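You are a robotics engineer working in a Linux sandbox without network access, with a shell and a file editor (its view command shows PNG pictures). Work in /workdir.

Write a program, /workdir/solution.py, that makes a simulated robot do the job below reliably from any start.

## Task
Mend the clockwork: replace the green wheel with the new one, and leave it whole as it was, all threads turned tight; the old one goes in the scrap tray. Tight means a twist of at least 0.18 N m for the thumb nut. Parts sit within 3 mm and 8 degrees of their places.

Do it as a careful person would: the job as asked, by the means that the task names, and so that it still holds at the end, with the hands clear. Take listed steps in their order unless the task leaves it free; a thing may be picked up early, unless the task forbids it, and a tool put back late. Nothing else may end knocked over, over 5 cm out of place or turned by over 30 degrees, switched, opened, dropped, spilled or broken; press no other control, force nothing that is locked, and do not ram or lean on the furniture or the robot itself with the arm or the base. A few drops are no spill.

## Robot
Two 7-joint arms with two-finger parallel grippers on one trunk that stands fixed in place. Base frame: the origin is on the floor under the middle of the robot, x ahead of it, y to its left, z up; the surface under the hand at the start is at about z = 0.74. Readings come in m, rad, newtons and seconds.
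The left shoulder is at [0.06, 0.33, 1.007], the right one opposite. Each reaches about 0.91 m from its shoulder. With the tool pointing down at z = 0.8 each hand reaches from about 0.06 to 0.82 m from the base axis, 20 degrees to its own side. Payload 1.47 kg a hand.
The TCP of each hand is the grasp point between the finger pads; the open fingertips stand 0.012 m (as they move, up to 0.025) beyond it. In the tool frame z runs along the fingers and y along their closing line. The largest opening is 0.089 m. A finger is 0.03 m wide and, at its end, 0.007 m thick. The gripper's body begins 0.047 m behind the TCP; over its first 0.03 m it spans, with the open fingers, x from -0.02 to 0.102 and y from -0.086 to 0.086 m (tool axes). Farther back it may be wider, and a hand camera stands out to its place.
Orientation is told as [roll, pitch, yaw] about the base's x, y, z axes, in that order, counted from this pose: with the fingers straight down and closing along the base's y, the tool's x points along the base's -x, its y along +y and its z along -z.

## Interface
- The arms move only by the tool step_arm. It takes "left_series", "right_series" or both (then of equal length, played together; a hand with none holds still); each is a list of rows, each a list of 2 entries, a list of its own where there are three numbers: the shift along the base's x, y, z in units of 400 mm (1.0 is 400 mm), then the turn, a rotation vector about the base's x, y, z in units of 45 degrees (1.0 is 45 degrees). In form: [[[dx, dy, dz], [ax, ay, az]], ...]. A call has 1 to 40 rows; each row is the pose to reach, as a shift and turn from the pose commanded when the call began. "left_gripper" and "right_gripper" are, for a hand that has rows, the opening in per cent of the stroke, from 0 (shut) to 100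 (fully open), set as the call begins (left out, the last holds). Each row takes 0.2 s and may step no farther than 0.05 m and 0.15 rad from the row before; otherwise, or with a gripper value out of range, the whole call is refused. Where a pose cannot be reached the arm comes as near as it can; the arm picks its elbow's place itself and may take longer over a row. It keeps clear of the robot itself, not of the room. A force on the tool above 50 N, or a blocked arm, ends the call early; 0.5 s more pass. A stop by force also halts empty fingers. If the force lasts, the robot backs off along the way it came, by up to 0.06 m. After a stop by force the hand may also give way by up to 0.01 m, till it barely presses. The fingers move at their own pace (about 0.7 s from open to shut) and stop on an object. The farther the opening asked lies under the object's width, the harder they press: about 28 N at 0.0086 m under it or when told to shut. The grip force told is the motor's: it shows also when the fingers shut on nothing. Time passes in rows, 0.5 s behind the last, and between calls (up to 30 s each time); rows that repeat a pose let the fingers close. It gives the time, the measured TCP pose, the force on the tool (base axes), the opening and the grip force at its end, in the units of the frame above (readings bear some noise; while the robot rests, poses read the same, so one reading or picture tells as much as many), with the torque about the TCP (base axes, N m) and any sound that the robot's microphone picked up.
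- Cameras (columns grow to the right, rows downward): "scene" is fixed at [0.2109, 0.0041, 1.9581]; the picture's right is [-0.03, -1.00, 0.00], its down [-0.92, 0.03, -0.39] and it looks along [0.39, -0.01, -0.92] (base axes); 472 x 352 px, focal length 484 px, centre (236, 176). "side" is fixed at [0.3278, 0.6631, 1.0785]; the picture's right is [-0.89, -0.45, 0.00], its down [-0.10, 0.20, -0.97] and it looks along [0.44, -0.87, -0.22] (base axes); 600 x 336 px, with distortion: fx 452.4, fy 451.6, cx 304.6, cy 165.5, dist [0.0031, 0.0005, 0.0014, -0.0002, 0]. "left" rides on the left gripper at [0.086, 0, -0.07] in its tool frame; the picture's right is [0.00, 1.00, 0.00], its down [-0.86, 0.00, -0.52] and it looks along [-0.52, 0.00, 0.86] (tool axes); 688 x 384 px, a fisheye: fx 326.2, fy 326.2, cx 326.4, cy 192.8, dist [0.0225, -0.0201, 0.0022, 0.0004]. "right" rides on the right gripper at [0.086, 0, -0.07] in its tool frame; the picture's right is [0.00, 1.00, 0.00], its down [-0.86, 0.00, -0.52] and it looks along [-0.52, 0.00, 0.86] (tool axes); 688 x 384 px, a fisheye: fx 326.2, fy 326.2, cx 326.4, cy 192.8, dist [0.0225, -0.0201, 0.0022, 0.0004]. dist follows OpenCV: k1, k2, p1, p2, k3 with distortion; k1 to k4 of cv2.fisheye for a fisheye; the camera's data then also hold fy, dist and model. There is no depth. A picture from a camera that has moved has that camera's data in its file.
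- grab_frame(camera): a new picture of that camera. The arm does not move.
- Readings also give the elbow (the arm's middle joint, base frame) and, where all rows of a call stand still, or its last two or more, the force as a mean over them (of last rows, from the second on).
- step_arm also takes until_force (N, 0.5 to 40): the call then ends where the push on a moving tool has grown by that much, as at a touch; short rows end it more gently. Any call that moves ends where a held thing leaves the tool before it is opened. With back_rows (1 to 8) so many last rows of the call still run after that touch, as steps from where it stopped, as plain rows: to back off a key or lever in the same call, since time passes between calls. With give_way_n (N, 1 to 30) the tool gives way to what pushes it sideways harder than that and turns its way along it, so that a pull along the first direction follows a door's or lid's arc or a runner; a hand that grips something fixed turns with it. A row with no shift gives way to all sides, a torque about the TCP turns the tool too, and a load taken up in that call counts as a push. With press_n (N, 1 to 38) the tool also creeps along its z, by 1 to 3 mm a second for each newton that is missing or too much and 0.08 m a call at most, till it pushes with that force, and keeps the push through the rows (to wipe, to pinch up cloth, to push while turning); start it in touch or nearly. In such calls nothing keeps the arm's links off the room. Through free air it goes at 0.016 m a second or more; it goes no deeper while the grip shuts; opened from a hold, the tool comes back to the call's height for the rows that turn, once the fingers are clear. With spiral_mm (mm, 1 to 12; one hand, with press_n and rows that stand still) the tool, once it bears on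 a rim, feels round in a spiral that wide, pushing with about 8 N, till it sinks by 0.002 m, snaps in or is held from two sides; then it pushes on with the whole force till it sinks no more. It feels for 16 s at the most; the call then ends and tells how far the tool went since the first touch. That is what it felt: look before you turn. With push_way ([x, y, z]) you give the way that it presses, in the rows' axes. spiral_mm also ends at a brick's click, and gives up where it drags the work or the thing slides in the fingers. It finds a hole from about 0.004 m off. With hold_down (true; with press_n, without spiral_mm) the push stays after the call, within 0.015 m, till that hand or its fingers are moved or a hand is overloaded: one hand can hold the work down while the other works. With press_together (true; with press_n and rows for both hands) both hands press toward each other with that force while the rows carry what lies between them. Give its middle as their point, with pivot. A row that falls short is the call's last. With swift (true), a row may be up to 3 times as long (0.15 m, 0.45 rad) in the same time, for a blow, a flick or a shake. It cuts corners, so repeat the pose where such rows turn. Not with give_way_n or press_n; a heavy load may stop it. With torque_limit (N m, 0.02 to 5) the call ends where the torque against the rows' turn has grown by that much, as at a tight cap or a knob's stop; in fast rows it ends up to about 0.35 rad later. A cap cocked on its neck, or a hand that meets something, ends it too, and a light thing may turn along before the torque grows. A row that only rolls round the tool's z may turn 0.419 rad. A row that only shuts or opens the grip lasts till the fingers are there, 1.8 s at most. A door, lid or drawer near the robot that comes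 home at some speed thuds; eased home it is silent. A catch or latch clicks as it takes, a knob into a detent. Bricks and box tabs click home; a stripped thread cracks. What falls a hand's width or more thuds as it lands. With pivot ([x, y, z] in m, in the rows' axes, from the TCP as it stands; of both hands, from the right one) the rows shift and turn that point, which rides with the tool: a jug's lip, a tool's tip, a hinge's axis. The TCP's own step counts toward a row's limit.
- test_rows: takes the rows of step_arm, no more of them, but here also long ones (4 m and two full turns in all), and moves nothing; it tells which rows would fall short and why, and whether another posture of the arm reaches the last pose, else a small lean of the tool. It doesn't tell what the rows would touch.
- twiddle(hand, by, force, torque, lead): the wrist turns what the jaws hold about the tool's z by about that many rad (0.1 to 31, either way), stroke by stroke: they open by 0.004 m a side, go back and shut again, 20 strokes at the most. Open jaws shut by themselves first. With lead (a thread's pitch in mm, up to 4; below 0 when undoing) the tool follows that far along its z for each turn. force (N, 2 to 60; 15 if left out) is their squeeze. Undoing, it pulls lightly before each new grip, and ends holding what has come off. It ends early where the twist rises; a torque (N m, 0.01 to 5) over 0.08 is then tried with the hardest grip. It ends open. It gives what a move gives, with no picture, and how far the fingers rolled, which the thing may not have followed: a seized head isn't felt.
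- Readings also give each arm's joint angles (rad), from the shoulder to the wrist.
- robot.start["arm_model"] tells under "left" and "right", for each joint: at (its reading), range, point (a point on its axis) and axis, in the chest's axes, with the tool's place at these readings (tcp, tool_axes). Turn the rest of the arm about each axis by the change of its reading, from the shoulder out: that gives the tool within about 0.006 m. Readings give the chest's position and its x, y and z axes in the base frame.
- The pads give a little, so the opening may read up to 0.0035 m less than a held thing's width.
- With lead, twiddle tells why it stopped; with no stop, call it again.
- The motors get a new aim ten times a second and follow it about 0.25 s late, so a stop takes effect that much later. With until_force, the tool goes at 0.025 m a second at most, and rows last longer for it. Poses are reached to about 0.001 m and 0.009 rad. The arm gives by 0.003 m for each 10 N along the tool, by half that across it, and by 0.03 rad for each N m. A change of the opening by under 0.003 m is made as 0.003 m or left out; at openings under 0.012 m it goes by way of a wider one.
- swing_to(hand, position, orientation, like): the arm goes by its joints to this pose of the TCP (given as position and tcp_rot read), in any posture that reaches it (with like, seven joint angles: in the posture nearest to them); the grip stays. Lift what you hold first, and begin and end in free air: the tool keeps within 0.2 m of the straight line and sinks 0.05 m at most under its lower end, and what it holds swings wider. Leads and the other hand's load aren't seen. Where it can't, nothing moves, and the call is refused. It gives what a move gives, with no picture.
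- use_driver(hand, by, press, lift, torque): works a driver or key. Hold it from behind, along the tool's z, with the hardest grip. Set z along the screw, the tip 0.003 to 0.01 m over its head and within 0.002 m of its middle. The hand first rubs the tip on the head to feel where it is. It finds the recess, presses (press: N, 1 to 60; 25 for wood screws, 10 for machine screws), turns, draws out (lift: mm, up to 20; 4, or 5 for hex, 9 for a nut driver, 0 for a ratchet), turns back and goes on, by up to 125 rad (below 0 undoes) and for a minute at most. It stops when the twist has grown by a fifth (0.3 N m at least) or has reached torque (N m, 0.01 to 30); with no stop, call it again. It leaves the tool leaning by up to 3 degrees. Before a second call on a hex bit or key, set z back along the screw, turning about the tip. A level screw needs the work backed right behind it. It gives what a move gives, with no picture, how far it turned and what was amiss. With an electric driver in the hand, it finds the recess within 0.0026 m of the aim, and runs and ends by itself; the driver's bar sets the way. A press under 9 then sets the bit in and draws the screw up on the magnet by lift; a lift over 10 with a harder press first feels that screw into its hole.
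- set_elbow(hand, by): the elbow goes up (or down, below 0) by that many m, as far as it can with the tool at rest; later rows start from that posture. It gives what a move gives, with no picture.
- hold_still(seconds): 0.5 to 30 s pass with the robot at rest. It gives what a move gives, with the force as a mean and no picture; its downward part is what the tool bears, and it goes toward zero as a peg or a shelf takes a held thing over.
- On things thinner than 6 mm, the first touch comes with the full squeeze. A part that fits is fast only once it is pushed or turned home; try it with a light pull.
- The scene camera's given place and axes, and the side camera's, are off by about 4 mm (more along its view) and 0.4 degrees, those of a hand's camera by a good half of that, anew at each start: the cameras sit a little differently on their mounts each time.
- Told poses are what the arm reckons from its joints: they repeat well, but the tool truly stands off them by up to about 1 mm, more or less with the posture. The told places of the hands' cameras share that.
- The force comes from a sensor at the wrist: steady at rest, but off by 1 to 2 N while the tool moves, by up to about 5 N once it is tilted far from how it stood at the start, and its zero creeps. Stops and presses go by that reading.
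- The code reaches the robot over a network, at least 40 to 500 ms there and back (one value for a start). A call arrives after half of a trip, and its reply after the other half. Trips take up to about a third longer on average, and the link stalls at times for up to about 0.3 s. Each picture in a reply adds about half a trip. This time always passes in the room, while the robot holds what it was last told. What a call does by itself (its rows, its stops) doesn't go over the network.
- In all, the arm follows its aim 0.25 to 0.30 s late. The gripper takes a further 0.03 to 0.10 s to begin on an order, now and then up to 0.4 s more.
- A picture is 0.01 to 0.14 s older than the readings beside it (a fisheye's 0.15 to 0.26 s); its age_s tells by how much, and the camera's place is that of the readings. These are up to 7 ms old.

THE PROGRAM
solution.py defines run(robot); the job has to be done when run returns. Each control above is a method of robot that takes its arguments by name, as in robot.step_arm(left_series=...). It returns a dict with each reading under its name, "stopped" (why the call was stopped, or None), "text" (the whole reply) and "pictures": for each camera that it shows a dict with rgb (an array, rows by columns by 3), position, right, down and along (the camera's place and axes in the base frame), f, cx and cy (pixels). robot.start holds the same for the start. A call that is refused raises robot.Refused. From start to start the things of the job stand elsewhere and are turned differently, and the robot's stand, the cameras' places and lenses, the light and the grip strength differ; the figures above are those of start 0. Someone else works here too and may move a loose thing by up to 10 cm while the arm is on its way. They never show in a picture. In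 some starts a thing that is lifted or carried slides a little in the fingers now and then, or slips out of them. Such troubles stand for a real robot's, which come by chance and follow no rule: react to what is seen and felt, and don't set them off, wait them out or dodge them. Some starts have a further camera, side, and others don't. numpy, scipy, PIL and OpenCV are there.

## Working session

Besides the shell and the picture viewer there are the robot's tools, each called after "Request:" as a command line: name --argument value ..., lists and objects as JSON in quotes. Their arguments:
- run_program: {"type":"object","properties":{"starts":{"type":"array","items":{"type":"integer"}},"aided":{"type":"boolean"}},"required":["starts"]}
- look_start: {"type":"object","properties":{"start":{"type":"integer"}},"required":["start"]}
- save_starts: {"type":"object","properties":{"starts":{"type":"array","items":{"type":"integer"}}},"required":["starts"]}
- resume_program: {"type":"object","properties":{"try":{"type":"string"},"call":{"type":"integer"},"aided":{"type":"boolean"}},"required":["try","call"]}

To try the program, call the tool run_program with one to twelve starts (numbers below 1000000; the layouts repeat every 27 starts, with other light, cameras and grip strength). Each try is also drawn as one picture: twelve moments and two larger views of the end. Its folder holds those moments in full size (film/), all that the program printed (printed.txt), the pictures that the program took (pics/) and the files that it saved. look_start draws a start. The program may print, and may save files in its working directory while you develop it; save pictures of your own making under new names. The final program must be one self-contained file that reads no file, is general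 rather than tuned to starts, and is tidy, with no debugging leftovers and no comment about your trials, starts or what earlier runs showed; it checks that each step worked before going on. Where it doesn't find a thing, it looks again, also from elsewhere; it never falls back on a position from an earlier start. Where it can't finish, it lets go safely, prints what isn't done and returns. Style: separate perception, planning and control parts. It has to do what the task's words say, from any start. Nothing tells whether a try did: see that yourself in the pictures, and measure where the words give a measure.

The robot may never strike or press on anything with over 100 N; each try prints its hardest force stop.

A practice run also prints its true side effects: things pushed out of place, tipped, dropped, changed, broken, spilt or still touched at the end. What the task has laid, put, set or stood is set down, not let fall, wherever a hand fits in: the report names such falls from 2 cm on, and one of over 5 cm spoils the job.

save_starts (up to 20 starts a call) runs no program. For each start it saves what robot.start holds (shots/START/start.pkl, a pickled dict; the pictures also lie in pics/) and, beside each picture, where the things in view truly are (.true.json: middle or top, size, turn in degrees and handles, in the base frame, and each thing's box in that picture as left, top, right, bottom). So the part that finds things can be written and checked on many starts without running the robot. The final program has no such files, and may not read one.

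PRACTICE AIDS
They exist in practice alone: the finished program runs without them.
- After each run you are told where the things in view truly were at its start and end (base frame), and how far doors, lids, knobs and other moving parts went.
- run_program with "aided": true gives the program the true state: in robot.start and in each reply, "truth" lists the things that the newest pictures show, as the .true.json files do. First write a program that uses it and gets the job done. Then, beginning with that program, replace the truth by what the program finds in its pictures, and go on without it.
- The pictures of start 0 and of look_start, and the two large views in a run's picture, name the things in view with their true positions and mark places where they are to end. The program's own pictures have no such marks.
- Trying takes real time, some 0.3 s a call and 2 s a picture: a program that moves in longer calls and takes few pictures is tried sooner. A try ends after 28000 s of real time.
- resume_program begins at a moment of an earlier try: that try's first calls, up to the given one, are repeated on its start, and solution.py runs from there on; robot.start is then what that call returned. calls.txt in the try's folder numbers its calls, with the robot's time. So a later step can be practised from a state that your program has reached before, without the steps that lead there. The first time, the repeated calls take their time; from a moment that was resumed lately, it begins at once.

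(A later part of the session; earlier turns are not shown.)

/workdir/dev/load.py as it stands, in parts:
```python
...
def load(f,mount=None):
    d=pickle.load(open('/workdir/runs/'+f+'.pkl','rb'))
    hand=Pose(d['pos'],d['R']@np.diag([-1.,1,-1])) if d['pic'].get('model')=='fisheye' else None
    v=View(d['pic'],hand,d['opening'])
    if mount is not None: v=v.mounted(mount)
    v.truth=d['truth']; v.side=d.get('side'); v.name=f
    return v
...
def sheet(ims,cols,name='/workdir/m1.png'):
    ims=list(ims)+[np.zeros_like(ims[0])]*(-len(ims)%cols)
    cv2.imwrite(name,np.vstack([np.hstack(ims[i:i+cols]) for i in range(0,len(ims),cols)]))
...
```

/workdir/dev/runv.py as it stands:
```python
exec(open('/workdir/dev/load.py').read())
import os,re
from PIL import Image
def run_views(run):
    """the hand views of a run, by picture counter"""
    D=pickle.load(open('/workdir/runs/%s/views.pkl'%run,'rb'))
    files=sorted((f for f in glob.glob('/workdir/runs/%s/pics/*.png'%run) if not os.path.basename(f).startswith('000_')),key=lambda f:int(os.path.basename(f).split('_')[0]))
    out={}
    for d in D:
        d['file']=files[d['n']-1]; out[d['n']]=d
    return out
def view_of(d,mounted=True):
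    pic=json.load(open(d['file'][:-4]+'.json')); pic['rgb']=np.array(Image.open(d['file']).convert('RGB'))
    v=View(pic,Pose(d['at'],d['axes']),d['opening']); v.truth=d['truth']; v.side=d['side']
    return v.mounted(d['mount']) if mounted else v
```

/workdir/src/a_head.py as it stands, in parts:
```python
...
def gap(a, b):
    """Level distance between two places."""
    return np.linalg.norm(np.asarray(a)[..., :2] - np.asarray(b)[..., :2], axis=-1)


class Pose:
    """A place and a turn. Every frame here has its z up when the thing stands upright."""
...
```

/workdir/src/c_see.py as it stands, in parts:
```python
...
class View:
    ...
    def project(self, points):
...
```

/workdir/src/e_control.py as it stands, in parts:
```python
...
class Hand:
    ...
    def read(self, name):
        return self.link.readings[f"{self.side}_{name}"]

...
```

Request:
run_program --starts '[18,19,20,21,22,23,24,25,26,2,3,5]' --aided true

```text
start 18: the program ran to its end; ended at 403 s after 268 calls; force stops 0; side effects: none; picture: runs/016_start18/film.png
truly, at the start (base frame, m): spring barrel middle [0.555, 0.143, 0.786], turned -90.0 degrees; new wheel middle [0.51, 0.413, 0.76], turned 162.0 degrees; steel wheel middle [0.555, 0.071, 0.786], turned -90.0 degrees; clock bridge middle [0.555, 0.105, 0.817], turned -90.0 degrees; thumb nut middle [0.555, 0.186, 0.82], turned -90.0 degrees; thumb nut middle [0.555, 0.024, 0.82], turned -90.0 degrees; green wheel middle [0.555, 0.105, 0.786], turned -90.0 degrees; scrap tray inside top [0.61, -0.12, 0.744], turned -90.0 degrees; scrap tray middle [0.61, -0.12, 0.751], turned -90.0 degrees; wheel stand middle [0.57, 0.315, 0.756], turned -90.0 degrees; clock frame middle [0.585, 0.105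, 0.782], turned -90.0 degrees; yellow plug middle [0.419, 0.522, 0.747], turned -180.0 degrees; blue plug middle [0.474, 0.517, 0.747], turned -180.0 degrees
truly, at the end (base frame, m): spring barrel middle [0.555, 0.143, 0.786], turned -90.0 degrees; new wheel middle [0.541, 0.371, 0.759], turned 155.0 degrees; steel wheel middle [0.36, -0.014, 0.756], turned 82.0 degrees; clock bridge middle [0.465, 0.1, 0.762], turned -83.0 degrees; thumb nut middle [0.455, 0.188, 0.753], turned 69.0 degrees; thumb nut middle [0.548, -0.015, 0.753], turned -117.0 degrees; green wheel middle [0.415, 0.09, 0.759], turned -60.0 degrees; scrap tray inside top [0.61, -0.12, 0.744], turned -90.0 degrees; clock frame middle [0.585, 0.105, 0.782], turned -90.0 degrees; wheel stand middle [0.57, 0.315, 0.756], turned -90.0 degrees; scrap tray middle [0.61, -0.12, 0.751], turned -90.0 degrees; clock leaflet middle [0.831, 0.014, 0.873], turned -100.0 degrees; blue plug middle [0.474, 0.517, 0.747], turned -180.0 degrees; yellow plug middle [0.419, 0.522, 0.747], turned -180.0 degrees
                                                                                                                                                                                                                                                                                                                                                                                                                                                                                                                                                                                                                                                                                                                                                                                                                                                                                                                                                                                                                                                                                                                                                                                                                                                                                                                                                                   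                                                                                                                                                                                                                                                                                                                                                                                                                                                                                                                                                                                                                                                                                                                                                                                                                                                                                                                                                                                                                                                                                                                                                                                                                               .

start 19: the program crashed; ended at 157 s after 103 calls; force stops 0; side effects: none; picture: runs/016_start19/film.png
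truly, at the start (base frame, m): spring barrel middle [0.605, 0.193, 0.786], turned -90.0 degrees; new wheel middle [0.493, 0.239, 0.76], turned 90.0 degrees; steel wheel middle [0.605, 0.121, 0.786], turned -90.0 degrees; clock bridge middle [0.605, 0.155, 0.817], turned -90.0 degrees; thumb nut middle [0.605, 0.236, 0.82], turned -90.0 degrees; thumb nut middle [0.605, 0.074, 0.82], turned -90.0 degrees; green wheel middle [0.605, 0.155, 0.786], turned -90.0 degrees; scrap tray inside top [0.66, -0.07, 0.744], turned -90.0 degrees; wheel stand middle [0.62, 0.365, 0.756], turned -90.0 degrees; clock frame middle [0.635, 0.155, 0.782], turned -90.0 degrees; blue plug middle [0.524, 0.567, 0.747], turned 180.0 degrees; yellow plug middle [0.469, 0.572, 0.747], turned 180.0 degrees; red plug middle [0.574, 0.627, 0.747], turned 180.0 degrees; green plug middle [0.419, 0.617, 0.747], turned 180.0 degrees; clock leaflet middle [0.92, 0.229, 0.873], turned -97.0 degrees; scrap tray middle [0.66, -0.07, 0.751], turned -90.0 degrees
truly, at the end (base frame, m): spring barrel middle [0.605, 0.193, 0.786], turned -90.0 degrees; new wheel middle [0.481, 0.225, 0.759], turned 105.0 degrees; steel wheel middle [0.605, 0.121, 0.786], turned -90.0 degrees; clock bridge middle [0.605, 0.155, 0.817], turned -90.0 degrees; thumb nut middle [0.502, 0.263, 0.747], turned 53.0 degrees; thumb nut middle [0.605, 0.074, 0.82], turned -90.0 degrees; green wheel middle [0.605, 0.155, 0.786], turned -90.0 degrees; scrap tray inside top [0.66, -0.07, 0.744], turned -90.0 degrees; clock frame middle [0.635, 0.155, 0.782], turned -90.0 degrees; wheel stand middle [0.62, 0.365, 0.756], turned -90.0 degrees; blue plug middle [0.524, 0.567, 0.747], turned 180.0 degrees; yellow plug middle [0.469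, 0.572, 0.747], turned 180.0 degrees; scrap tray middle [0.66, -0.07, 0.751], turned -90.0 degrees; green plug middle [0.419, 0.617, 0.747], turned 180.0 degrees; red plug middle [0.574, 0.627, 0.747], turned 180.0 degrees; clock leaflet middle [0.92, 0.229, 0.873], turned -97.0 degrees
fused: row 1 steps farther than a row can; nothing moved
mishap bridge step_arm was refused: row 1 steps farther than a row can; nothing moved
mishap2 step_arm was refused: row 1 steps farther than a row can; nothing moved
mishap steel wheel step_arm was refused: row 1 steps farther than a row can; nothing moved
mishap2 step_arm was refused: row 1 steps farther than a row can; nothing moved
mishap green wheel step_arm was refused: row 1 steps farther than a row can; nothing moved
mishap2 step_arm was refused: row 1 steps farther than a row can; nothing moved
mishap new wheel step_arm was refused: row 1 steps farther than a row can; nothing moved
mishap2 step_arm was refused: row 1 steps farther than a row can; nothing moved
Traceback (most recent call last):
  File "solution.py", line 722, in call
    self.readings = getattr(self.robot, control)(**arguments)
                    ~~~~~~~~~~~~~~~~~~~~~~~~~~~~^^^^^^^^^^^^^
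Refused: row 1 steps farther than a row can; nothing moved

The above exception was the direct cause of the following exception:

Traceback (most recent call last):
  File "solution.py", line 1390, in run
    hand.travel(Pose.level(spot,yaw))
    ~~~~~~~~~~~^^^^^^^^^^^^^^^^^^^^^^
  File "solution.py", line 812, in travel
    self.move(target, stride=0.03, rest=2, **options)
    ~~~~~~~~~^^^^^^^^^^^^^^^^^^^^^^^^^^^^^^^^^^^^^^^^
  File "solution.py", line 794, in move
    stopped = self.roll(angle) if abs(angle) > 1.2 else None
              ~~~~~~~~~^^^^^^^
  File "solution.py", line 779, in roll
    return self.glide(rise * UP, angle * UP, sweep=0.4, **options)
           ~~~~~~~~~~^^^^^^^^^^^^^^^^^^^^^^^^^^^^^^^^^^^^^^^^^^^^^
  File "solution.py", line 763, in glide
    stopped = self.link.call("step_arm", **options)
  File "solution.py", line 1295, in _call2
    _D.calls+=1; s=_call(self,control,**a)
                   ~~~~~^^^^^^^^^^^^^^^^^^
  File "solution.py", line 724, in call
    raise Mishap(f"{control} was refused: {refusal}") from refusal
<run_path>.Mishap: step_arm was refused: row 1 steps farther than a row can; nothing moved

start 20: the program ran to its end; ended at 437 s after 286 calls; force stops 0; side effects: none; picture: runs/016_start20/film.png
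truly, at the start (base frame, m): spring barrel middle [0.655, 0.093, 0.786], turned -90.0 degrees; new wheel middle [0.635, 0.34, 0.76], turned -127.0 degrees; steel wheel middle [0.655, 0.021, 0.786], turned -90.0 degrees; clock bridge middle [0.655, 0.055, 0.817], turned -90.0 degrees; thumb nut middle [0.655, 0.136, 0.82], turned -90.0 degrees; thumb nut middle [0.655, -0.026, 0.82], turned -90.0 degrees; green wheel middle [0.655, 0.055, 0.786], turned -90.0 degrees; scrap tray inside top [0.71, -0.17, 0.744], turned -90.0 degrees; scrap tray middle [0.71, -0.17, 0.751], turned -90.0 degrees; clock frame middle [0.685, 0.055, 0.782], turned -90.0 degrees; wheel stand middle [0.67, 0.265, 0.756], turned -90.0 degrees; yellow plug middle [0.519, 0.472, 0.747], turned 180.0 degrees
truly, at the end (base frame, m): 
                                                                                                                                                                                                                                                                                                                                                                                                                                                                                                                                                                                                                                                                                                                                                                                                                                                                                                                                                                                                                                                                                                                                                                                                                                                                                                                                                                                                                                                                                                                                                                                                                              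                                                                                                                                                                                                                                                                                                                                                                                                                                                                                                                                                                                                                                                                                                                                                                                                                                                                                                                                                                    .

start 21: the program ran to its end; ended at 438 s after 254 calls; force stops 0; side effects: none; picture: runs/016_start21/film.png
truly, at the start (base frame, m): spring barrel middle [0.655, -0.007, 0.786], turned -90.0 degrees; new wheel middle [0.604, 0.212, 0.76], turned 78.0 degrees; steel wheel middle [0.655, -0.079, 0.786], turned -90.0 degrees; clock bridge middle [0.655, -0.045, 0.817], turned -90.0 degrees; thumb nut middle [0.655, 0.036, 0.82], turned -90.0 degrees; thumb nut middle [0.655, -0.126, 0.82], turned -90.0 degrees; green wheel middle [0.655, -0.045, 0.786], turned -90.0 degrees; scrap tray inside top [0.71, -0.27, 0.744], turned -90.0 degrees; yellow plug middle [0.519, 0.372, 0.747], turned 180.0 degrees; wheel stand middle [0.69, 0.181, 0.756], turned -105.0 degrees; blue plug middle [0.574, 0.367, 0.747], turned 180.0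 degrees; clock frame middle [0.685, -0.045, 0.782], turned -90.0 degrees; scrap tray middle [0.71, -0.27, 0.751], turned -90.0 degrees; green plug middle [0.469, 0.417, 0.747], turned 180.0 degrees
truly, at the end (base frame, m): spring barrel middle [0.624, -0.007, 0.786], turned -104.0 degrees; new wheel middle [0.635, 0.177, 0.771], turned 81.0 degrees; steel wheel middle [0.607, -0.077, 0.787], turned -100.0 degrees; clock bridge middle [0.57, -0.047, 0.797], turned -72.0 degrees; thumb nut middle [0.619, 0.097, 0.753], turned 79.0 degrees; thumb nut middle [0.595, -0.122, 0.826], turned -150.0 degrees; green wheel middle [0.615, -0.044, 0.786], turned -104.0 degrees; scrap tray inside top [0.71, -0.27, 0.744], turned -90.0 degrees; clock frame middle [0.644, -0.051, 0.782], turned -104.0 degrees; wheel stand middle [0.691, 0.184, 0.756], turned -107.0 degrees; scrap tray middle [0.71, -0.27, 0.751], turned -90.0 degrees; clock leaflet middle [0.92, -0.062, 0.873], turned -97.0 degrees; blue plug middle [0.574, 0.367, 0.747], turned 180.0 degrees; yellow plug middle [0.519, 0.372, 0.747], turned 180.0 degrees
                                                                                                                                                                                                                                                                                                                                                                                                                                                                                                                                                                                                                                                                                                                                                                                                                                                                                                                                                                                                                                                                                                                                                                                                                                                                                                                 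                                                                                                                                                                                                                                                                                                                                                                                                                                                                                                                                                                                                                                                                                                                                                                                                                                                                                                                                                                                                                                                                                                                                                                                                                                                                                 .

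start 22: the program ran to its end; ended at 451 s after 289 calls; force stops 0; side effects: ck broken was dropped, not set down; picture: runs/016_start22/film.png
truly, at the start (base frame, m): spring barrel middle [0.655, 0.043, 0.786], turned -90.0 degrees; new wheel middle [0.652, 0.215, 0.772], turned -100.0 degrees; steel wheel middle [0.655, -0.029, 0.786], turned -90.0 degrees; clock bridge middle [0.655, 0.005, 0.817], turned -90.0 degrees; thumb nut middle [0.655, 0.086, 0.82], turned -90.0 degrees; thumb nut middle [0.655, -0.076, 0.82], turned -90.0 degrees; green wheel middle [0.655, 0.005, 0.786], turned -90.0 degrees; scrap tray inside top [0.71, -0.22, 0.744], turned -90.0 degrees; yellow plug middle [0.519, 0.422, 0.747], turned 180.0 degrees; blue plug middle [0.574, 0.417, 0.747], turned 180.0 degrees; green plug middle [0.469, 0.467, 0.747], turned 180.0 degrees; scrap tray middle [0.71, -0.22, 0.751], turned -90.0 degrees
truly, at the end (base frame, m): spring barrel middle [0.655, 0.043, 0.786], turned -90.0 degrees; new wheel middle [0.45, 0.071, 0.759], turned -117.0 degrees; steel wheel middle [0.647, -0.046, 0.782], turned -87.0 degrees; clock bridge middle [0.615, -0.002, 0.775], turned -84.0 degrees; thumb nut middle [0.594, 0.141, 0.747], turned -4.0 degrees; thumb nut middle [0.622, -0.123, 0.747], turned -179.0 degrees; green wheel middle [0.568, -0.11, 0.76], turned 140.0 degrees; scrap tray inside top [0.71, -0.22, 0.744], turned -90.0 degrees; clock frame middle [0.685, 0.005, 0.782], turned -90.0 degrees; scrap tray middle [0.71, -0.22, 0.751], turned -90.0 degrees; wheel stand middle [0.728, 0.232, 0.756], turned -100.0 degrees
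                                                                                                                                                                                                                                                                                                                                                                                                                                                                                                                                                                                                                                                                                                                                                                                                                                                                                                                                                                                                                                                                                                                                                                                                                                                                                                                                                                                                                                                                                                                                                                                                                                                                                                                                                                                                                                                                                                                                                                                                                                                                                                                                                                                                                                                                                                                                                                                                                                                                                                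                                                                                                  .

start 23: the program ran to its end; ended at 441 s after 271 calls; force stops 0; side effects: none; picture: runs/016_start23/film.png
truly, at the start (base frame, m): spring barrel middle [0.605, 0.043, 0.786], turned -90.0 degrees; new wheel middle [0.543, 0.2, 0.772], turned 166.0 degrees; steel wheel middle [0.605, -0.029, 0.786], turned -90.0 degrees; clock bridge middle [0.605, 0.005, 0.817], turned -90.0 degrees; thumb nut middle [0.605, 0.086, 0.82], turned -90.0 degrees; thumb nut middle [0.605, -0.076, 0.82], turned -90.0 degrees; green wheel middle [0.605, 0.005, 0.786], turned -90.0 degrees; scrap tray inside top [0.66, -0.22, 0.744], turned -90.0 degrees; wheel stand middle [0.488, 0.193, 0.756], turned -115.0 degrees; scrap tray middle [0.66, -0.22, 0.751], turned -90.0 degrees; clock frame middle [0.635, 0.005, 0.782], turned -90.0 degrees; yellow plug middle [0.469, 0.422, 0.747], turned 180.0 degrees; blue plug middle [0.524, 0.417, 0.747], turned 180.0 degrees; green plug middle [0.419, 0.467, 0.747], turned 180.0 degrees
truly, at the end (base frame, m): spring barrel middle [0.605, 0.043, 0.786], turned -90.0 degrees; new wheel middle [0.541, -0.002, 0.761], turned -144.0 degrees; steel wheel middle [0.585, -0.047, 0.782], turned -103.0 degrees; clock bridge middle [0.48, 0.029, 0.749], turned -95.0 degrees; thumb nut middle [0.53, 0.019, 0.747], turned 139.0 degrees; thumb nut middle [0.553, -0.12, 0.753], turned -65.0 degrees; green wheel middle [0.505, -0.01, 0.759], turned -63.0 degrees; scrap tray inside top [0.66, -0.22, 0.744], turned -90.0 degrees; clock frame middle [0.635, 0.005, 0.782], turned -90.0 degrees; wheel stand middle [0.488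, 0.193, 0.756], turned -115.0 degrees; scrap tray middle [0.66, -0.22, 0.751], turned -90.0 degrees; clock leaflet middle [0.873, 0.011, 0.873], turned -97.0 degrees; blue plug middle [0.524, 0.417, 0.747], turned 180.0 degrees; yellow plug middle [0.469, 0.422, 0.747], turned 180.0 degrees
                                                                                                                                                                                                                                                                                                                                                                                                                                                                                                                                                                                                                                                                                                                                                                                                                                                                                                                                                                                                                                                                                                                                                                                                                                                                                                                                                                                                                                                                                                                                                                                                                                                                                                                                                                                                                                                                                                                                                                                                                                                                                                                                                                                           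                                                                                                                                                                                                                                                                                                                                                                                                       .

start 24: the program ran to its end; ended at 408 s after 240 calls; force stops 0; side effects: ck frame was pushed out of place; picture: runs/016_start24/film.png
truly, at the start (base frame, m): spring barrel middle [0.605, 0.143, 0.786], turned -90.0 degrees; new wheel middle [0.694, 0.299, 0.76], turned -101.0 degrees; steel wheel middle [0.605, 0.071, 0.786], turned -90.0 degrees; clock bridge middle [0.605, 0.105, 0.817], turned -90.0 degrees; thumb nut middle [0.605, 0.186, 0.82], turned -90.0 degrees; thumb nut middle [0.605, 0.024, 0.82], turned -90.0 degrees; green wheel middle [0.605, 0.105, 0.786], turned -90.0 degrees; scrap tray inside top [0.66, -0.12, 0.744], turned -90.0 degrees; wheel stand middle [0.624, 0.364, 0.756], turned -94.0 degrees; clock frame middle [0.635, 0.105, 0.782], turned -90.0 degrees; scrap tray middle [0.66, -0.12, 0.751], turned -90.0 degrees; yellow plug middle [0.469, 0.522, 0.747], turned 180.0 degrees; blue plug middle [0.524, 0.517, 0.747], turned 180.0 degrees; green plug middle [0.419, 0.567, 0.747], turned 180.0 degrees; red plug middle [0.574, 0.577, 0.747], turned 180.0 degrees
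truly, at the end (base frame, m): 
                                                                                                                                                                                                                                                                                                                                                                                                                                                                                                                                                                                                                                                                                                                                                                                                                                                                                                                                                                                                                                                                                                                                                                                                                                                                                                                                                                                                                                                                                                                                                                                                                                                                                                                                                                                                                                                                                                                                                                                                                                                                                                                                                                                                                                                                                                                                                                                                                                                            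                                                                                                                                      .

start 25: the program ran to its end; ended at 438 s after 289 calls; force stops 0; side effects: none; picture: runs/016_start25/film.png
truly, at the start (base frame, m): spring barrel middle [0.655, 0.043, 0.786], turned -90.0 degrees; new wheel middle [0.545, 0.241, 0.76], turned 30.0 degrees; steel wheel middle [0.655, -0.029, 0.786], turned -90.0 degrees; clock bridge middle [0.655, 0.005, 0.817], turned -90.0 degrees; thumb nut middle [0.655, 0.086, 0.82], turned -90.0 degrees; thumb nut middle [0.655, -0.076, 0.82], turned -90.0 degrees; green wheel middle [0.655, 0.005, 0.786], turned -90.0 degrees; scrap tray inside top [0.71, -0.22, 0.744], turned -90.0 degrees; wheel stand middle [0.67, 0.215, 0.756], turned -90.0 degrees; yellow plug middle [0.519, 0.422, 0.747], turned -180.0 degrees; clock frame middle [0.685, 0.005, 0.782], turned -90.0 degrees; blue plug middle [0.574, 0.417, 0.747], turned -180.0 degrees; green plug middle [0.469, 0.467, 0.747], turned -180.0 degrees
truly, at the end (base frame, m): spring barrel middle [0.655, 0.043, 0.786], turned -90.0 degrees; new wheel middle [0.796, 0.127, 0.759], turned 15.0 degrees; steel wheel middle [0.551, -0.028, 0.758], turned -77.0 degrees; clock bridge middle [0.556, -0.016, 0.749], turned -70.0 degrees; thumb nut middle [0.629, 0.072, 0.78], turned 44.0 degrees; thumb nut middle [0.543, -0.072, 0.747], turned -16.0 degrees; green wheel middle [0.569, 0.049, 0.76], turned 37.0 degrees; scrap tray inside top [0.71, -0.22, 0.744], turned -90.0 degrees; clock frame middle [0.685, 0.005, 0.782], turned -90.0 degrees; wheel stand middle [0.67, 0.215, 0.756], turned -90.0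 degrees; scrap tray middle [0.71, -0.22, 0.751], turned -90.0 degrees; blue plug middle [0.574, 0.417, 0.747], turned -180.0 degrees; yellow plug middle [0.519, 0.422, 0.747], turned -180.0 degrees; clock leaflet middle [0.942, 0.102, 0.873], turned -76.0 degrees
                                                                                                                                                                                                                                                                                                                                                                                                                                                                                                                                                                                                                                                                                                                                                                                                                                                                                                                                                                                                                                                                                                                                                                                                                                                                                                                                                                                                                                                                                                                                                                                                                                                                                                                                                                                                                                                                                                                                                                                                                                                                                                                                                                                                                       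                                                                                                                                                                                                                                                                                                                                                                           .

start 26: the program crashed; ended at 154 s after 107 calls; force stops 0; side effects: none; picture: runs/016_start26/film.png
truly, at the start (base frame, m): spring barrel middle [0.555, 0.193, 0.786], turned -90.0 degrees; new wheel middle [0.523, 0.384, 0.772], turned -99.0 degrees; steel wheel middle [0.555, 0.121, 0.786], turned -90.0 degrees; clock bridge middle [0.555, 0.155, 0.817], turned -90.0 degrees; thumb nut middle [0.555, 0.236, 0.82], turned -90.0 degrees; thumb nut middle [0.555, 0.074, 0.82], turned -90.0 degrees; green wheel middle [0.555, 0.155, 0.786], turned -90.0 degrees; scrap tray inside top [0.61, -0.07, 0.744], turned -90.0 degrees; scrap tray middle [0.61, -0.07, 0.751], turned -90.0 degrees; clock frame middle [0.585, 0.155, 0.782], turned -90.0 degrees; wheel stand middle [0.59, 0.412, 0.756], turned -81.0 degrees
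truly, at the end (base frame, m): 
fused: row 1 steps farther than a row can; nothing moved
mishap bridge step_arm was refused: row 1 steps farther than a row can; nothing moved
mishap2 step_arm was refused: row 1 steps farther than a row can; nothing moved
mishap steel wheel step_arm was refused: row 1 steps farther than a row can; nothing moved
mishap2 step_arm was refused: row 1 steps farther than a row can; nothing moved
mishap green wheel step_arm was refused: row 1 steps farther than a row can; nothing moved
mishap2 step_arm was refused: row 1 steps farther than a row can; nothing moved
mishap new wheel step_arm was refused: row 1 steps farther than a row can; nothing moved
mishap2 step_arm was refused: row 1 steps farther than a row can; nothing moved
Traceback (most recent call last):
  File "solution.py", line 722, in call
    self.readings = getattr(self.robot, control)(**arguments)
                    ~~~~~~~~~~~~~~~~~~~~~~~~~~~~^^^^^^^^^^^^^
Refused: row 1 steps farther than a row can; nothing moved

The above exception was the direct cause of the following exception:

Traceback (most recent call last):
  File "solution.py", line 1390, in run
    hand.travel(Pose.level(spot,yaw))
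    ~~~~~~~~~~~^^^^^^^^^^^^^^^^^^^^^^
  File "solution.py", line 812, in travel
    self.move(target, stride=0.03, rest=2, **options)
    ~~~~~~~~~^^^^^^^^^^^^^^^^^^^^^^^^^^^^^^^^^^^^^^^^
  File "solution.py", line 794, in move
    stopped = self.roll(angle) if abs(angle) > 1.2 else None
              ~~~~~~~~~^^^^^^^
  File "solution.py", line 779, in roll
    return self.glide(rise * UP, angle * UP, sweep=0.4, **options)
           ~~~~~~~~~~^^^^^^^^^^^^^^^^^^^^^^^^^^^^^^^^^^^^^^^^^^^^^
  File "solution.py", line 763, in glide
    stopped = self.link.call("step_arm", **options)
  File "solution.py", line 1295, in _call2
    _D.calls+=1; s=_call(self,control,**a)
                   ~~~~~^^^^^^^^^^^^^^^^^^
  File "solution.py", line 724, in call
    raise Mishap(f"{control} was refused: {refusal}") from refusal
<run_path>.Mishap: step_arm was refused: row 1 steps farther than a row can; nothing moved

start 2: the program ran to its end; ended at 423 s after 264 calls; force stops 0; side effects: ck nut2 on the floor; ck broken was dropped, not set down; picture: runs/016_start2/film.png
truly, at the start (base frame, m): spring barrel middle [0.605, 0.043, 0.786], turned -90.0 degrees; new wheel middle [0.604, 0.189, 0.772], turned -71.0 degrees; steel wheel middle [0.605, -0.029, 0.786], turned -90.0 degrees; clock bridge middle [0.605, 0.005, 0.817], turned -90.0 degrees; thumb nut middle [0.605, 0.086, 0.82], turned -90.0 degrees; thumb nut middle [0.605, -0.076, 0.82], turned -90.0 degrees; green wheel middle [0.605, 0.005, 0.786], turned -90.0 degrees; scrap tray inside top [0.66, -0.22, 0.744], turned -90.0 degrees; wheel stand middle [0.608, 0.188, 0.756], turned -105.0 degrees; yellow plug middle [0.469, 0.422, 0.747], turned 180.0 degrees; blue plug middle [0.524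, 0.417, 0.747], turned 180.0 degrees; green plug middle [0.419, 0.467, 0.747], turned 180.0 degrees; clock frame middle [0.635, 0.005, 0.782], turned -90.0 degrees; red plug middle [0.574, 0.477, 0.747], turned 180.0 degrees; scrap tray middle [0.66, -0.22, 0.751], turned -90.0 degrees
truly, at the end (base frame, m): spring barrel middle [0.605, 0.043, 0.786], turned -90.0 degrees; new wheel middle [0.406, 0.143, 0.76], turned -144.0 degrees; steel wheel middle [0.585, -0.048, 0.786], turned -84.0 degrees; clock bridge middle [0.509, 0.037, 0.749], turned -85.0 degrees; thumb nut middle [0.537, 0.069, 0.747], turned 162.0 degrees; thumb nut middle [0.213, -0.062, 0.013], turned -173.0 degrees; green wheel middle [0.471, -0.014, 0.759], turned -83.0 degrees; scrap tray inside top [0.66, -0.22, 0.744], turned -90.0 degrees; clock frame middle [0.635, 0.005, 0.782], turned -90.0 degrees; wheel stand middle [0.608, 0.188, 0.756], turned -105.0 degrees; scrap tray middle [0.66, -0.22, 0.751], turned -90.0 degrees; blue plug middle [0.524, 0.417, 0.747], turned 180.0 degrees; yellow plug middle [0.469, 0.422, 0.747], turned 180.0 degrees; clock leaflet middle [0.918, 0.063, 0.873], turned -92.0 degrees
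                                                                                                                                                                                                                                                                                                                                                                                                                                                                                                                                                                                                                                                                                                                                                                                                                                                                                                                                                                                                                                                                                                                                                                                                                                                                                                                                                                                                                                                                                                                                                                                                                                                                                                                                                                                                                                                                                                                                                                                                                                                                                                                                                                                                                                                                                                                                                                                                                                                                                                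                                                                                                  .

start 3: the program ran to its end; ended at 514 s after 298 calls; force stops 0; side effects: ck centre on the floor; picture: runs/016_start3/film.png
truly, at the start (base frame, m): spring barrel middle [0.555, -0.007, 0.786], turned -90.0 degrees; new wheel middle [0.433, 0.088, 0.76], turned -150.0 degrees; steel wheel middle [0.555, -0.079, 0.786], turned -90.0 degrees; clock bridge middle [0.555, -0.045, 0.817], turned -90.0 degrees; thumb nut middle [0.555, 0.036, 0.82], turned -90.0 degrees; thumb nut middle [0.555, -0.126, 0.82], turned -90.0 degrees; green wheel middle [0.555, -0.045, 0.786], turned -90.0 degrees; scrap tray inside top [0.61, -0.27, 0.744], turned -90.0 degrees; wheel stand middle [0.548, 0.128, 0.756], turned -96.0 degrees; clock frame middle [0.585, -0.045, 0.782], turned -90.0 degrees; scrap tray middle [0.61, -0.27, 0.751], turned -90.0 degrees; blue plug middle [0.474, 0.367, 0.747], turned 180.0 degrees; yellow plug middle [0.419, 0.372, 0.747], turned 180.0 degrees; clock leaflet middle [0.797, 0.065, 0.873], turned -93.0 degrees; green plug middle [0.369, 0.417, 0.747], turned 180.0 degrees; red plug middle [0.524, 0.427, 0.747], turned 180.0 degrees
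truly, at the end (base frame, m): 
                                                                                                                                                                                                                                                                                                                                                                                                                                                                                                                                                                                                                                                                                                                                                                                                                                                                                                                                                                                                                                                                                                                                                                                                                                                                                                                                                                                                                                                                                                                                                                                                                                                                                                                                                                                                                                                                                                                                                                                                                                                                                                                                                                                                                                                                                                                                                                                                                                                            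                                                                                                                                      .

start 5: the program ran to its end; ended at 497 s after 261 calls; force stops 0; side effects: none; picture: runs/016_start5/film.png
truly, at the start (base frame, m): spring barrel middle [0.655, 0.093, 0.786], turned -90.0 degrees; new wheel middle [0.609, 0.212, 0.772], turned 90.0 degrees; steel wheel middle [0.655, 0.021, 0.786], turned -90.0 degrees; clock bridge middle [0.655, 0.055, 0.817], turned -90.0 degrees; thumb nut middle [0.655, 0.136, 0.82], turned -90.0 degrees; thumb nut middle [0.655, -0.026, 0.82], turned -90.0 degrees; green wheel middle [0.655, 0.055, 0.786], turned -90.0 degrees; scrap tray inside top [0.71, -0.17, 0.744], turned -90.0 degrees; wheel stand middle [0.638, 0.252, 0.756], turned -69.0 degrees; blue plug middle [0.574, 0.467, 0.747], turned 180.0 degrees; yellow plug middle [0.519, 0.472, 0.747], turned 180.0 degrees; red plug middle [0.624, 0.527, 0.747], turned 180.0 degrees; green plug middle [0.469, 0.517, 0.747], turned 180.0 degrees; clock frame middle [0.685, 0.055, 0.782], turned -90.0 degrees; scrap tray middle [0.71, -0.17, 0.751], turned -90.0 degrees
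truly, at the end (base frame, m): spring barrel middle [0.655, 0.093, 0.786], turned -89.0 degrees; new wheel middle [0.562, 0.016, 0.759], turned -38.0 degrees; steel wheel middle [0.655, 0.02, 0.786], turned -93.0 degrees; clock bridge middle [0.655, 0.054, 0.817], turned -90.0 degrees; thumb nut middle [0.655, 0.136, 0.826], turned 93.0 degrees; thumb nut middle [0.655, -0.026, 0.826], turned -112.0 degrees; green wheel middle [0.655, 0.055, 0.786], turned -101.0 degrees; scrap tray inside top [0.71, -0.17, 0.744], turned -90.0 degrees; clock frame middle [0.685, 0.055, 0.782], turned -90.0 degrees; wheel stand middle [0.638, 0.252, 0.756], turned -69.0 degrees; scrap tray middle [0.71, -0.17, 0.751], turned -90.0 degrees; clock leaflet middle [0.933, 0.132, 0.873], turned -82.0 degrees; blue plug middle [0.574, 0.467, 0.747], turned 180.0 degrees; yellow plug middle [0.519, 0.472, 0.747], turned 180.0 degrees
                                                                                                                                                                                                                                                                                                                                                                                                                                                                                                                                                                                                                                                                                                                                                                                                                                                                                                                                                                                                                                                                                                                                                                                                                                                                                                                                                                                                                                                                                                                                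                                                                                                                                                                                                                                                                                                                                                                                                                                                                                                                                                                                                                                                                                                                                                                                                                                                                                                                                                                                                                                                                  .
```

```bash
cd /workdir; head -1 runs/016_start18/printed.txt; grep -h "TEST" runs/016_start18/printed.txt | cut -c1-900; for s in 18 19 20 21 22 23 24 25 26 2 3 5; do echo "-- $s"; grep -h "DROP\|mishap\|TILT" runs/016_start$s/printed.txt | grep -v "steps farther" | cut -c1-130| sed 's/DROP //; s/thumb //'; done
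```

```text
{'at': [0.641, -0.435, -0.286, 2.212, -0.123, 1.349, -2.735], 'range': [[-3.054, 3.054], [-2.025, 2.059], [-3.054, 3.054], [-0.052, 3.159], [-3.054, 3.054], [-1.658, 3.107], [-3.054, 3.054]]}
TEST {'stopped': None, 'text': 'every row is in reach', 'every row is in reach': ''}
-- 18
left nut 12 [534.3 166.5 858.4] T[0.453, 0.181, 0.753] y69 tilt90
right nut 17 [454.6  17.4 868.9] T[0.548, -0.015, 0.753] y-117 tilt90
steel wheel 23 [515.7  65.8 875.9] T[0.36, -0.014, 0.756] y82 tilt60
green wheel 28 [443.7 103.5 882.4] T[0.415, 0.09, 0.759] y-60 tilt47
new wheel 34 [504.3 219.1 889. ] T[0.541, 0.371, 0.759] y155 tilt48
TILT 0.9600283537734221 [0.099, 0.286, 0.487, 2.965, 0.096, -1.044, -0.157] [0.184, 0.2928, 1.275] [1.5, -0.2, 1.1]
-- 19
-- 20
left nut 12 [548.8 151.5 869.2] 
right nut 17 [640.8 -25.8 859.6] 
bridge 22 [636.2  80.8 863.2] 
steel wheel 27 [530.8  21.4 886. ] 
green wheel 32 [625.6  62.1 873.7] 
new wheel 38 [625.1 162.5 889.1] 
TILT 0.9559999999999998 [0.195, 0.422, 0.396, 2.599, 0.148, -0.82, -0.22] [0.217, 0.2779, 1.254] [-0.2, 0.2, 0.0]
-- 21
left nut 12 [636.8  53.5 859.1] T[0.629, 0.147, 0.753] y-94 tilt90
mishap right nut the right thumb nut is caught
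right nut 17 [ 653.9  -126.05  827.97] T[0.653, -0.126, 0.826] y-142 tilt0
bridge 22 [563.5 -30.  868.7] T[0.57, -0.047, 0.797] y-72 tilt18
mishap steel wheel the clock is not where it was
steel wheel 27 [654.16 -79.05 806.97] T[0.607, -0.077, 0.787] y-100 tilt1
mishap green wheel the clock is not where it was
green wheel 32 [654.33 -45.05 806.97] T[0.615, -0.044, 0.786] y-104 tilt0
new wheel 38 [638.6  61.9 889.5] T[0.635, 0.177, 0.771] y81 tilt48
TILT 0.9559999999999998 [0.066, 0.63, 0.768, 2.379, 0.387, -0.766, -0.62] [0.2599, 0.2799, 1.222] [0.2, -0.2, 0.5]
-- 22
left nut 12 [611.7  99.1 858.2] T[0.594, 0.141, 0.747] y-4 tilt180
right nut 17 [623.5 -95.  859. ] T[0.622, -0.123, 0.747] y-179 tilt180
bridge 22 [633.3  12.  862.1] T[0.616, -0.002, 0.775] y-83 tilt103
steel wheel 27 [649.4 -17.4 875.4] T[0.647, -0.046, 0.782] y-87 tilt60
green wheel 32 [547.1 -11.  882.4] T[0.568, -0.11, 0.76] y140 tilt138
new wheel 38 [461.9  62.3 898.8] T[0.45, 0.071, 0.759] y-117 tilt48
TILT 0.96400867696669 [0.517, 0.44, 0.113, 2.513, 0.037, -0.773, -0.063] [0.2067, 0.24, 1.2499] [0.3, -0.9, 0.5]
-- 23
left nut 12 [513.5  72.7 868.8] 
right nut 17 [476.2 -60.7 868.4] 
bridge 22 [588.8  35.7 862.8] T[0.48, 0.029, 0.749] y-95 tilt0
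steel wheel 27 [565.2 -30.7 875.7] T[0.585, -0.047, 0.782] y-103 tilt60
green wheel 32 [484.5   7.1 882.7] 
TILT 0.958001406177479 [0.182, 0.433, 0.553, 2.648, 0.183, -0.86, -0.295] [0.2159, 0.2731, 1.2539] [-1.0, -0.4, 0.6]
-- 24
left nut 12 [508.3 168.2 868.5] 
mishap right nut the right thumb nut is caught
right nut 17 [604.81  23.53 828.01] 
bridge 22 [493.1 141.7 869. ] 
mishap steel wheel the clock is not where it was
steel wheel 27 [604.82  70.53 807.01] 
mishap green wheel the clock is not where it was
green wheel 32 [604.81 104.53 807.01] 
new wheel 38 [549.6 185.7 888.8] 
TILT 0.9650280530797023 [1.901, -1.119, -1.662, 2.686, -2.58, 0.778, 1.616] [0.1959, 0.564, 1.1309] [-0.4, 0.1, 0.2]
-- 25
left nut 12 [613.   99.4 858.3] T[0.629, 0.072, 0.78] y45 tilt137
right nut 17 [614.8 -85.3 858.8] T[0.565, -0.066, 0.747] y-20 tilt180
bridge 22 [616.6   5.  862.2] T[0.556, -0.016, 0.749] y-70 tilt0
steel wheel 27 [534.9 -14.2 885.6] T[0.551, -0.02, 0.758] y-88 tilt50
green wheel 32 [549.8  10.5 882.2] T[0.569, 0.049, 0.76] y37 tilt139
new wheel 38 [654.7  82.2 889.2] T[0.796, 0.127, 0.759] y15 tilt47
TILT 0.9620031370734335 [0.38, 0.449, 0.272, 2.513, 0.101, -0.773, -0.162] [0.2149, 0.2531, 1.2492] [-0.9, -0.5, 0.5]
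-- 26
-- 2
left nut 12 [503.4  99.9 868.7] 
right nut 17 [593.2 -61.  858.8] 
steel wheel 23 [583.3 -48.3 876.3] T[0.585, -0.048, 0.786] y-84 tilt0
green wheel 28 [512.3  -4.2 882.7] T[0.471, -0.014, 0.759] y-83 tilt48
new wheel 34 [463.7 117.6 899.4] T[0.406, 0.143, 0.76] y-144 tilt139
TILT 0.9620087140643125 [0.19, 0.433, 0.539, 2.642, 0.169, -0.859, -0.283] [0.2159, 0.273, 1.2541] [-0.5, 0.3, 1.8]
-- 3
left nut 12 [526.2  26.7 859.6] 
right nut 17 [ 540.3 -111.7  859.8] 
steel wheel 23 [449.7 -76.4 885.4] 
green wheel 28 [521.1 -26.7 871.8] 
mishap new wheel the new wheel is not in sight
new wheel 46 [555.8  -44.65 807.01] 
TILT 0.9580506209228856 [0.552, 0.384, 0.286, 2.656, 0.084, -0.848, -0.133] [0.1851, 0.235, 1.2601] [1.4, -0.5, 1.7]
-- 5
mishap left nut the left thumb nut is caught
left nut 12 [655.29 135.01 827.98] T[0.655, 0.136, 0.826] y93 tilt0
mishap right nut the right thumb nut is caught
right nut 17 [654.88 -26.99 827.99] T[0.655, -0.026, 0.826] y-112 tilt0
mishap bridge the bridge is caught
bridge 22 [655.13  73.01 825.99] T[0.655, 0.055, 0.817] y-90 tilt0
mishap steel wheel the fingers did not close on the steel wheel
steel wheel 27 [655.    20.01 806.99] T[0.655, 0.021, 0.786] y-90 tilt0
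mishap green wheel the fingers did not close on the green wheel
green wheel 32 [655.09  54.01 806.99] T[0.655, 0.055, 0.786] y-90 tilt0
new wheel 38 [621.8  58.9 889.4] T[0.562, 0.016, 0.759] y-38 tilt47
TILT 0.9560285958475235 [0.136, 0.433, 0.459, 2.597, 0.159, -0.822, -0.251] [0.221, 0.2841, 1.2532] [-0.8, 0.3, 0.4]
```

```bash
cd /workdir; cat >> dev/runv.py <<'E'
def drop_cases(prefix='016'):
    out=[]
    for f in sorted(glob.glob('/workdir/runs/%s_start*/notes.pkl'%prefix)):
        run=f.split('/')[-2]; V=run_views(run)
        for name,n0,place in pickle.load(open(f,'rb')):
            ds=[V[n] for n in range(n0,n0+4)]
            tn={'left thumb nut':'thumb nut','right thumb nut':'thumb nut','bridge':'clock bridge'}.get(name,name)
            ts=[t for d in ds for t in d['truth'] if t['name']==tn]
            if tn=='thumb nut' and name.startswith('left'): ts=[t for t in ts if t['centre'][2]<0.815 or abs(t['centre'][1]-place[1])<0.04]
            t=min(ts,key=lambda t:gap(t['centre'],place),default=None)
            out.append(dict(run=run,name=name,ds=ds,place=place,t=t,clock=Pose(*ds[0]['clock'])))
    return out
def crop(v,point,half=45,scale=3):
    c=v.project(np.array(point,float)); M=np.array([[scale,0,scale*(half-c[0])],[0,scale,scale*(half-c[1])]],float)
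    return cv2.warpAffine(v.rgb[...,::-1].astype(np.uint8),M,(int(2*half*scale),)*2,flags=cv2.INTER_CUBIC)
E
cat > t11.py <<'E'
exec(open('/workdir/dev/runv.py').read())
C=drop_cases()
print(len(C),sum(c['t'] is not None for c in C))
print([(i,c['run'][9:],c['name'][:5],c['t'] and c['t']['tilt']) for i,c in enumerate(C)])
ims=[]
for i in eval(sys.argv[1]):
    c=C[i]
    for d in c['ds']: ims.append(crop(view_of(d),c['t']['centre'] if c['t'] else [*c['place'][:2],0.76],40,2.2))
sheet(ims,8)
E
python3 t11.py "[i for i,c in enumerate(C) if c['t'] and c['t']['tilt']>20][:14]"
```

```text
56 34
[(0, '18', 'left ', 90), (1, '18', 'right', 90), (2, '18', 'steel', 60), (3, '18', 'green', 47), (4, '18', 'new w', 48), (5, '2', 'left ', None), (6, '2', 'right', None), (7, '2', 'steel', 0), (8, '2', 'green', 48), (9, '2', 'new w', 139), (10, '20', 'left ', None), (11, '20', 'right', None), (12, '20', 'bridg', None), (13, '20', 'steel', None), (14, '20', 'green', None), (15, '20', 'new w', None), (16, '21', 'left ', 90), (17, '21', 'right', 0), (18, '21', 'bridg', 18), (19, '21', 'steel', 1), (20, '21', 'green', 0), (21, '21', 'new w', 48), (22, '22', 'left ', 180), (23, '22', 'right', 180), (24, '22', 'bridg', 103), (25, '22', 'steel', 60), (26, '22', 'green', 138), (27, '22', 'new w', 48), (28, '23', 'left ', None), (29, '23', 'right', None), (30, '23', 'bridg', 0), (31, '23', 'steel', 60), (32, '23', 'green', None), (33, '24', 'left ', None), (34, '24', 'right', None), (35, '24', 'bridg', None), (36, '24', 'steel', None), (37, '24', 'green', None), (38, '24', 'new w', None), (39, '25', 'left ', 137), (40, '25', 'right', 180), (41, '25', 'bridg', 0), (42, '25', 'steel', 50), (43, '25', 'green', 139), (44, '25', 'new w', 47), (45, '3', 'left ', None), (46, '3', 'right', None), (47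, '3', 'steel', None), (48, '3', 'green', None), (49, '3', 'new w', None), (50, '5', 'left ', 0), (51, '5', 'right', 0), (52, '5', 'bridg', 0), (53, '5', 'steel', 0), (54, '5', 'green', 0), (55, '5', 'new w', 47)]
```

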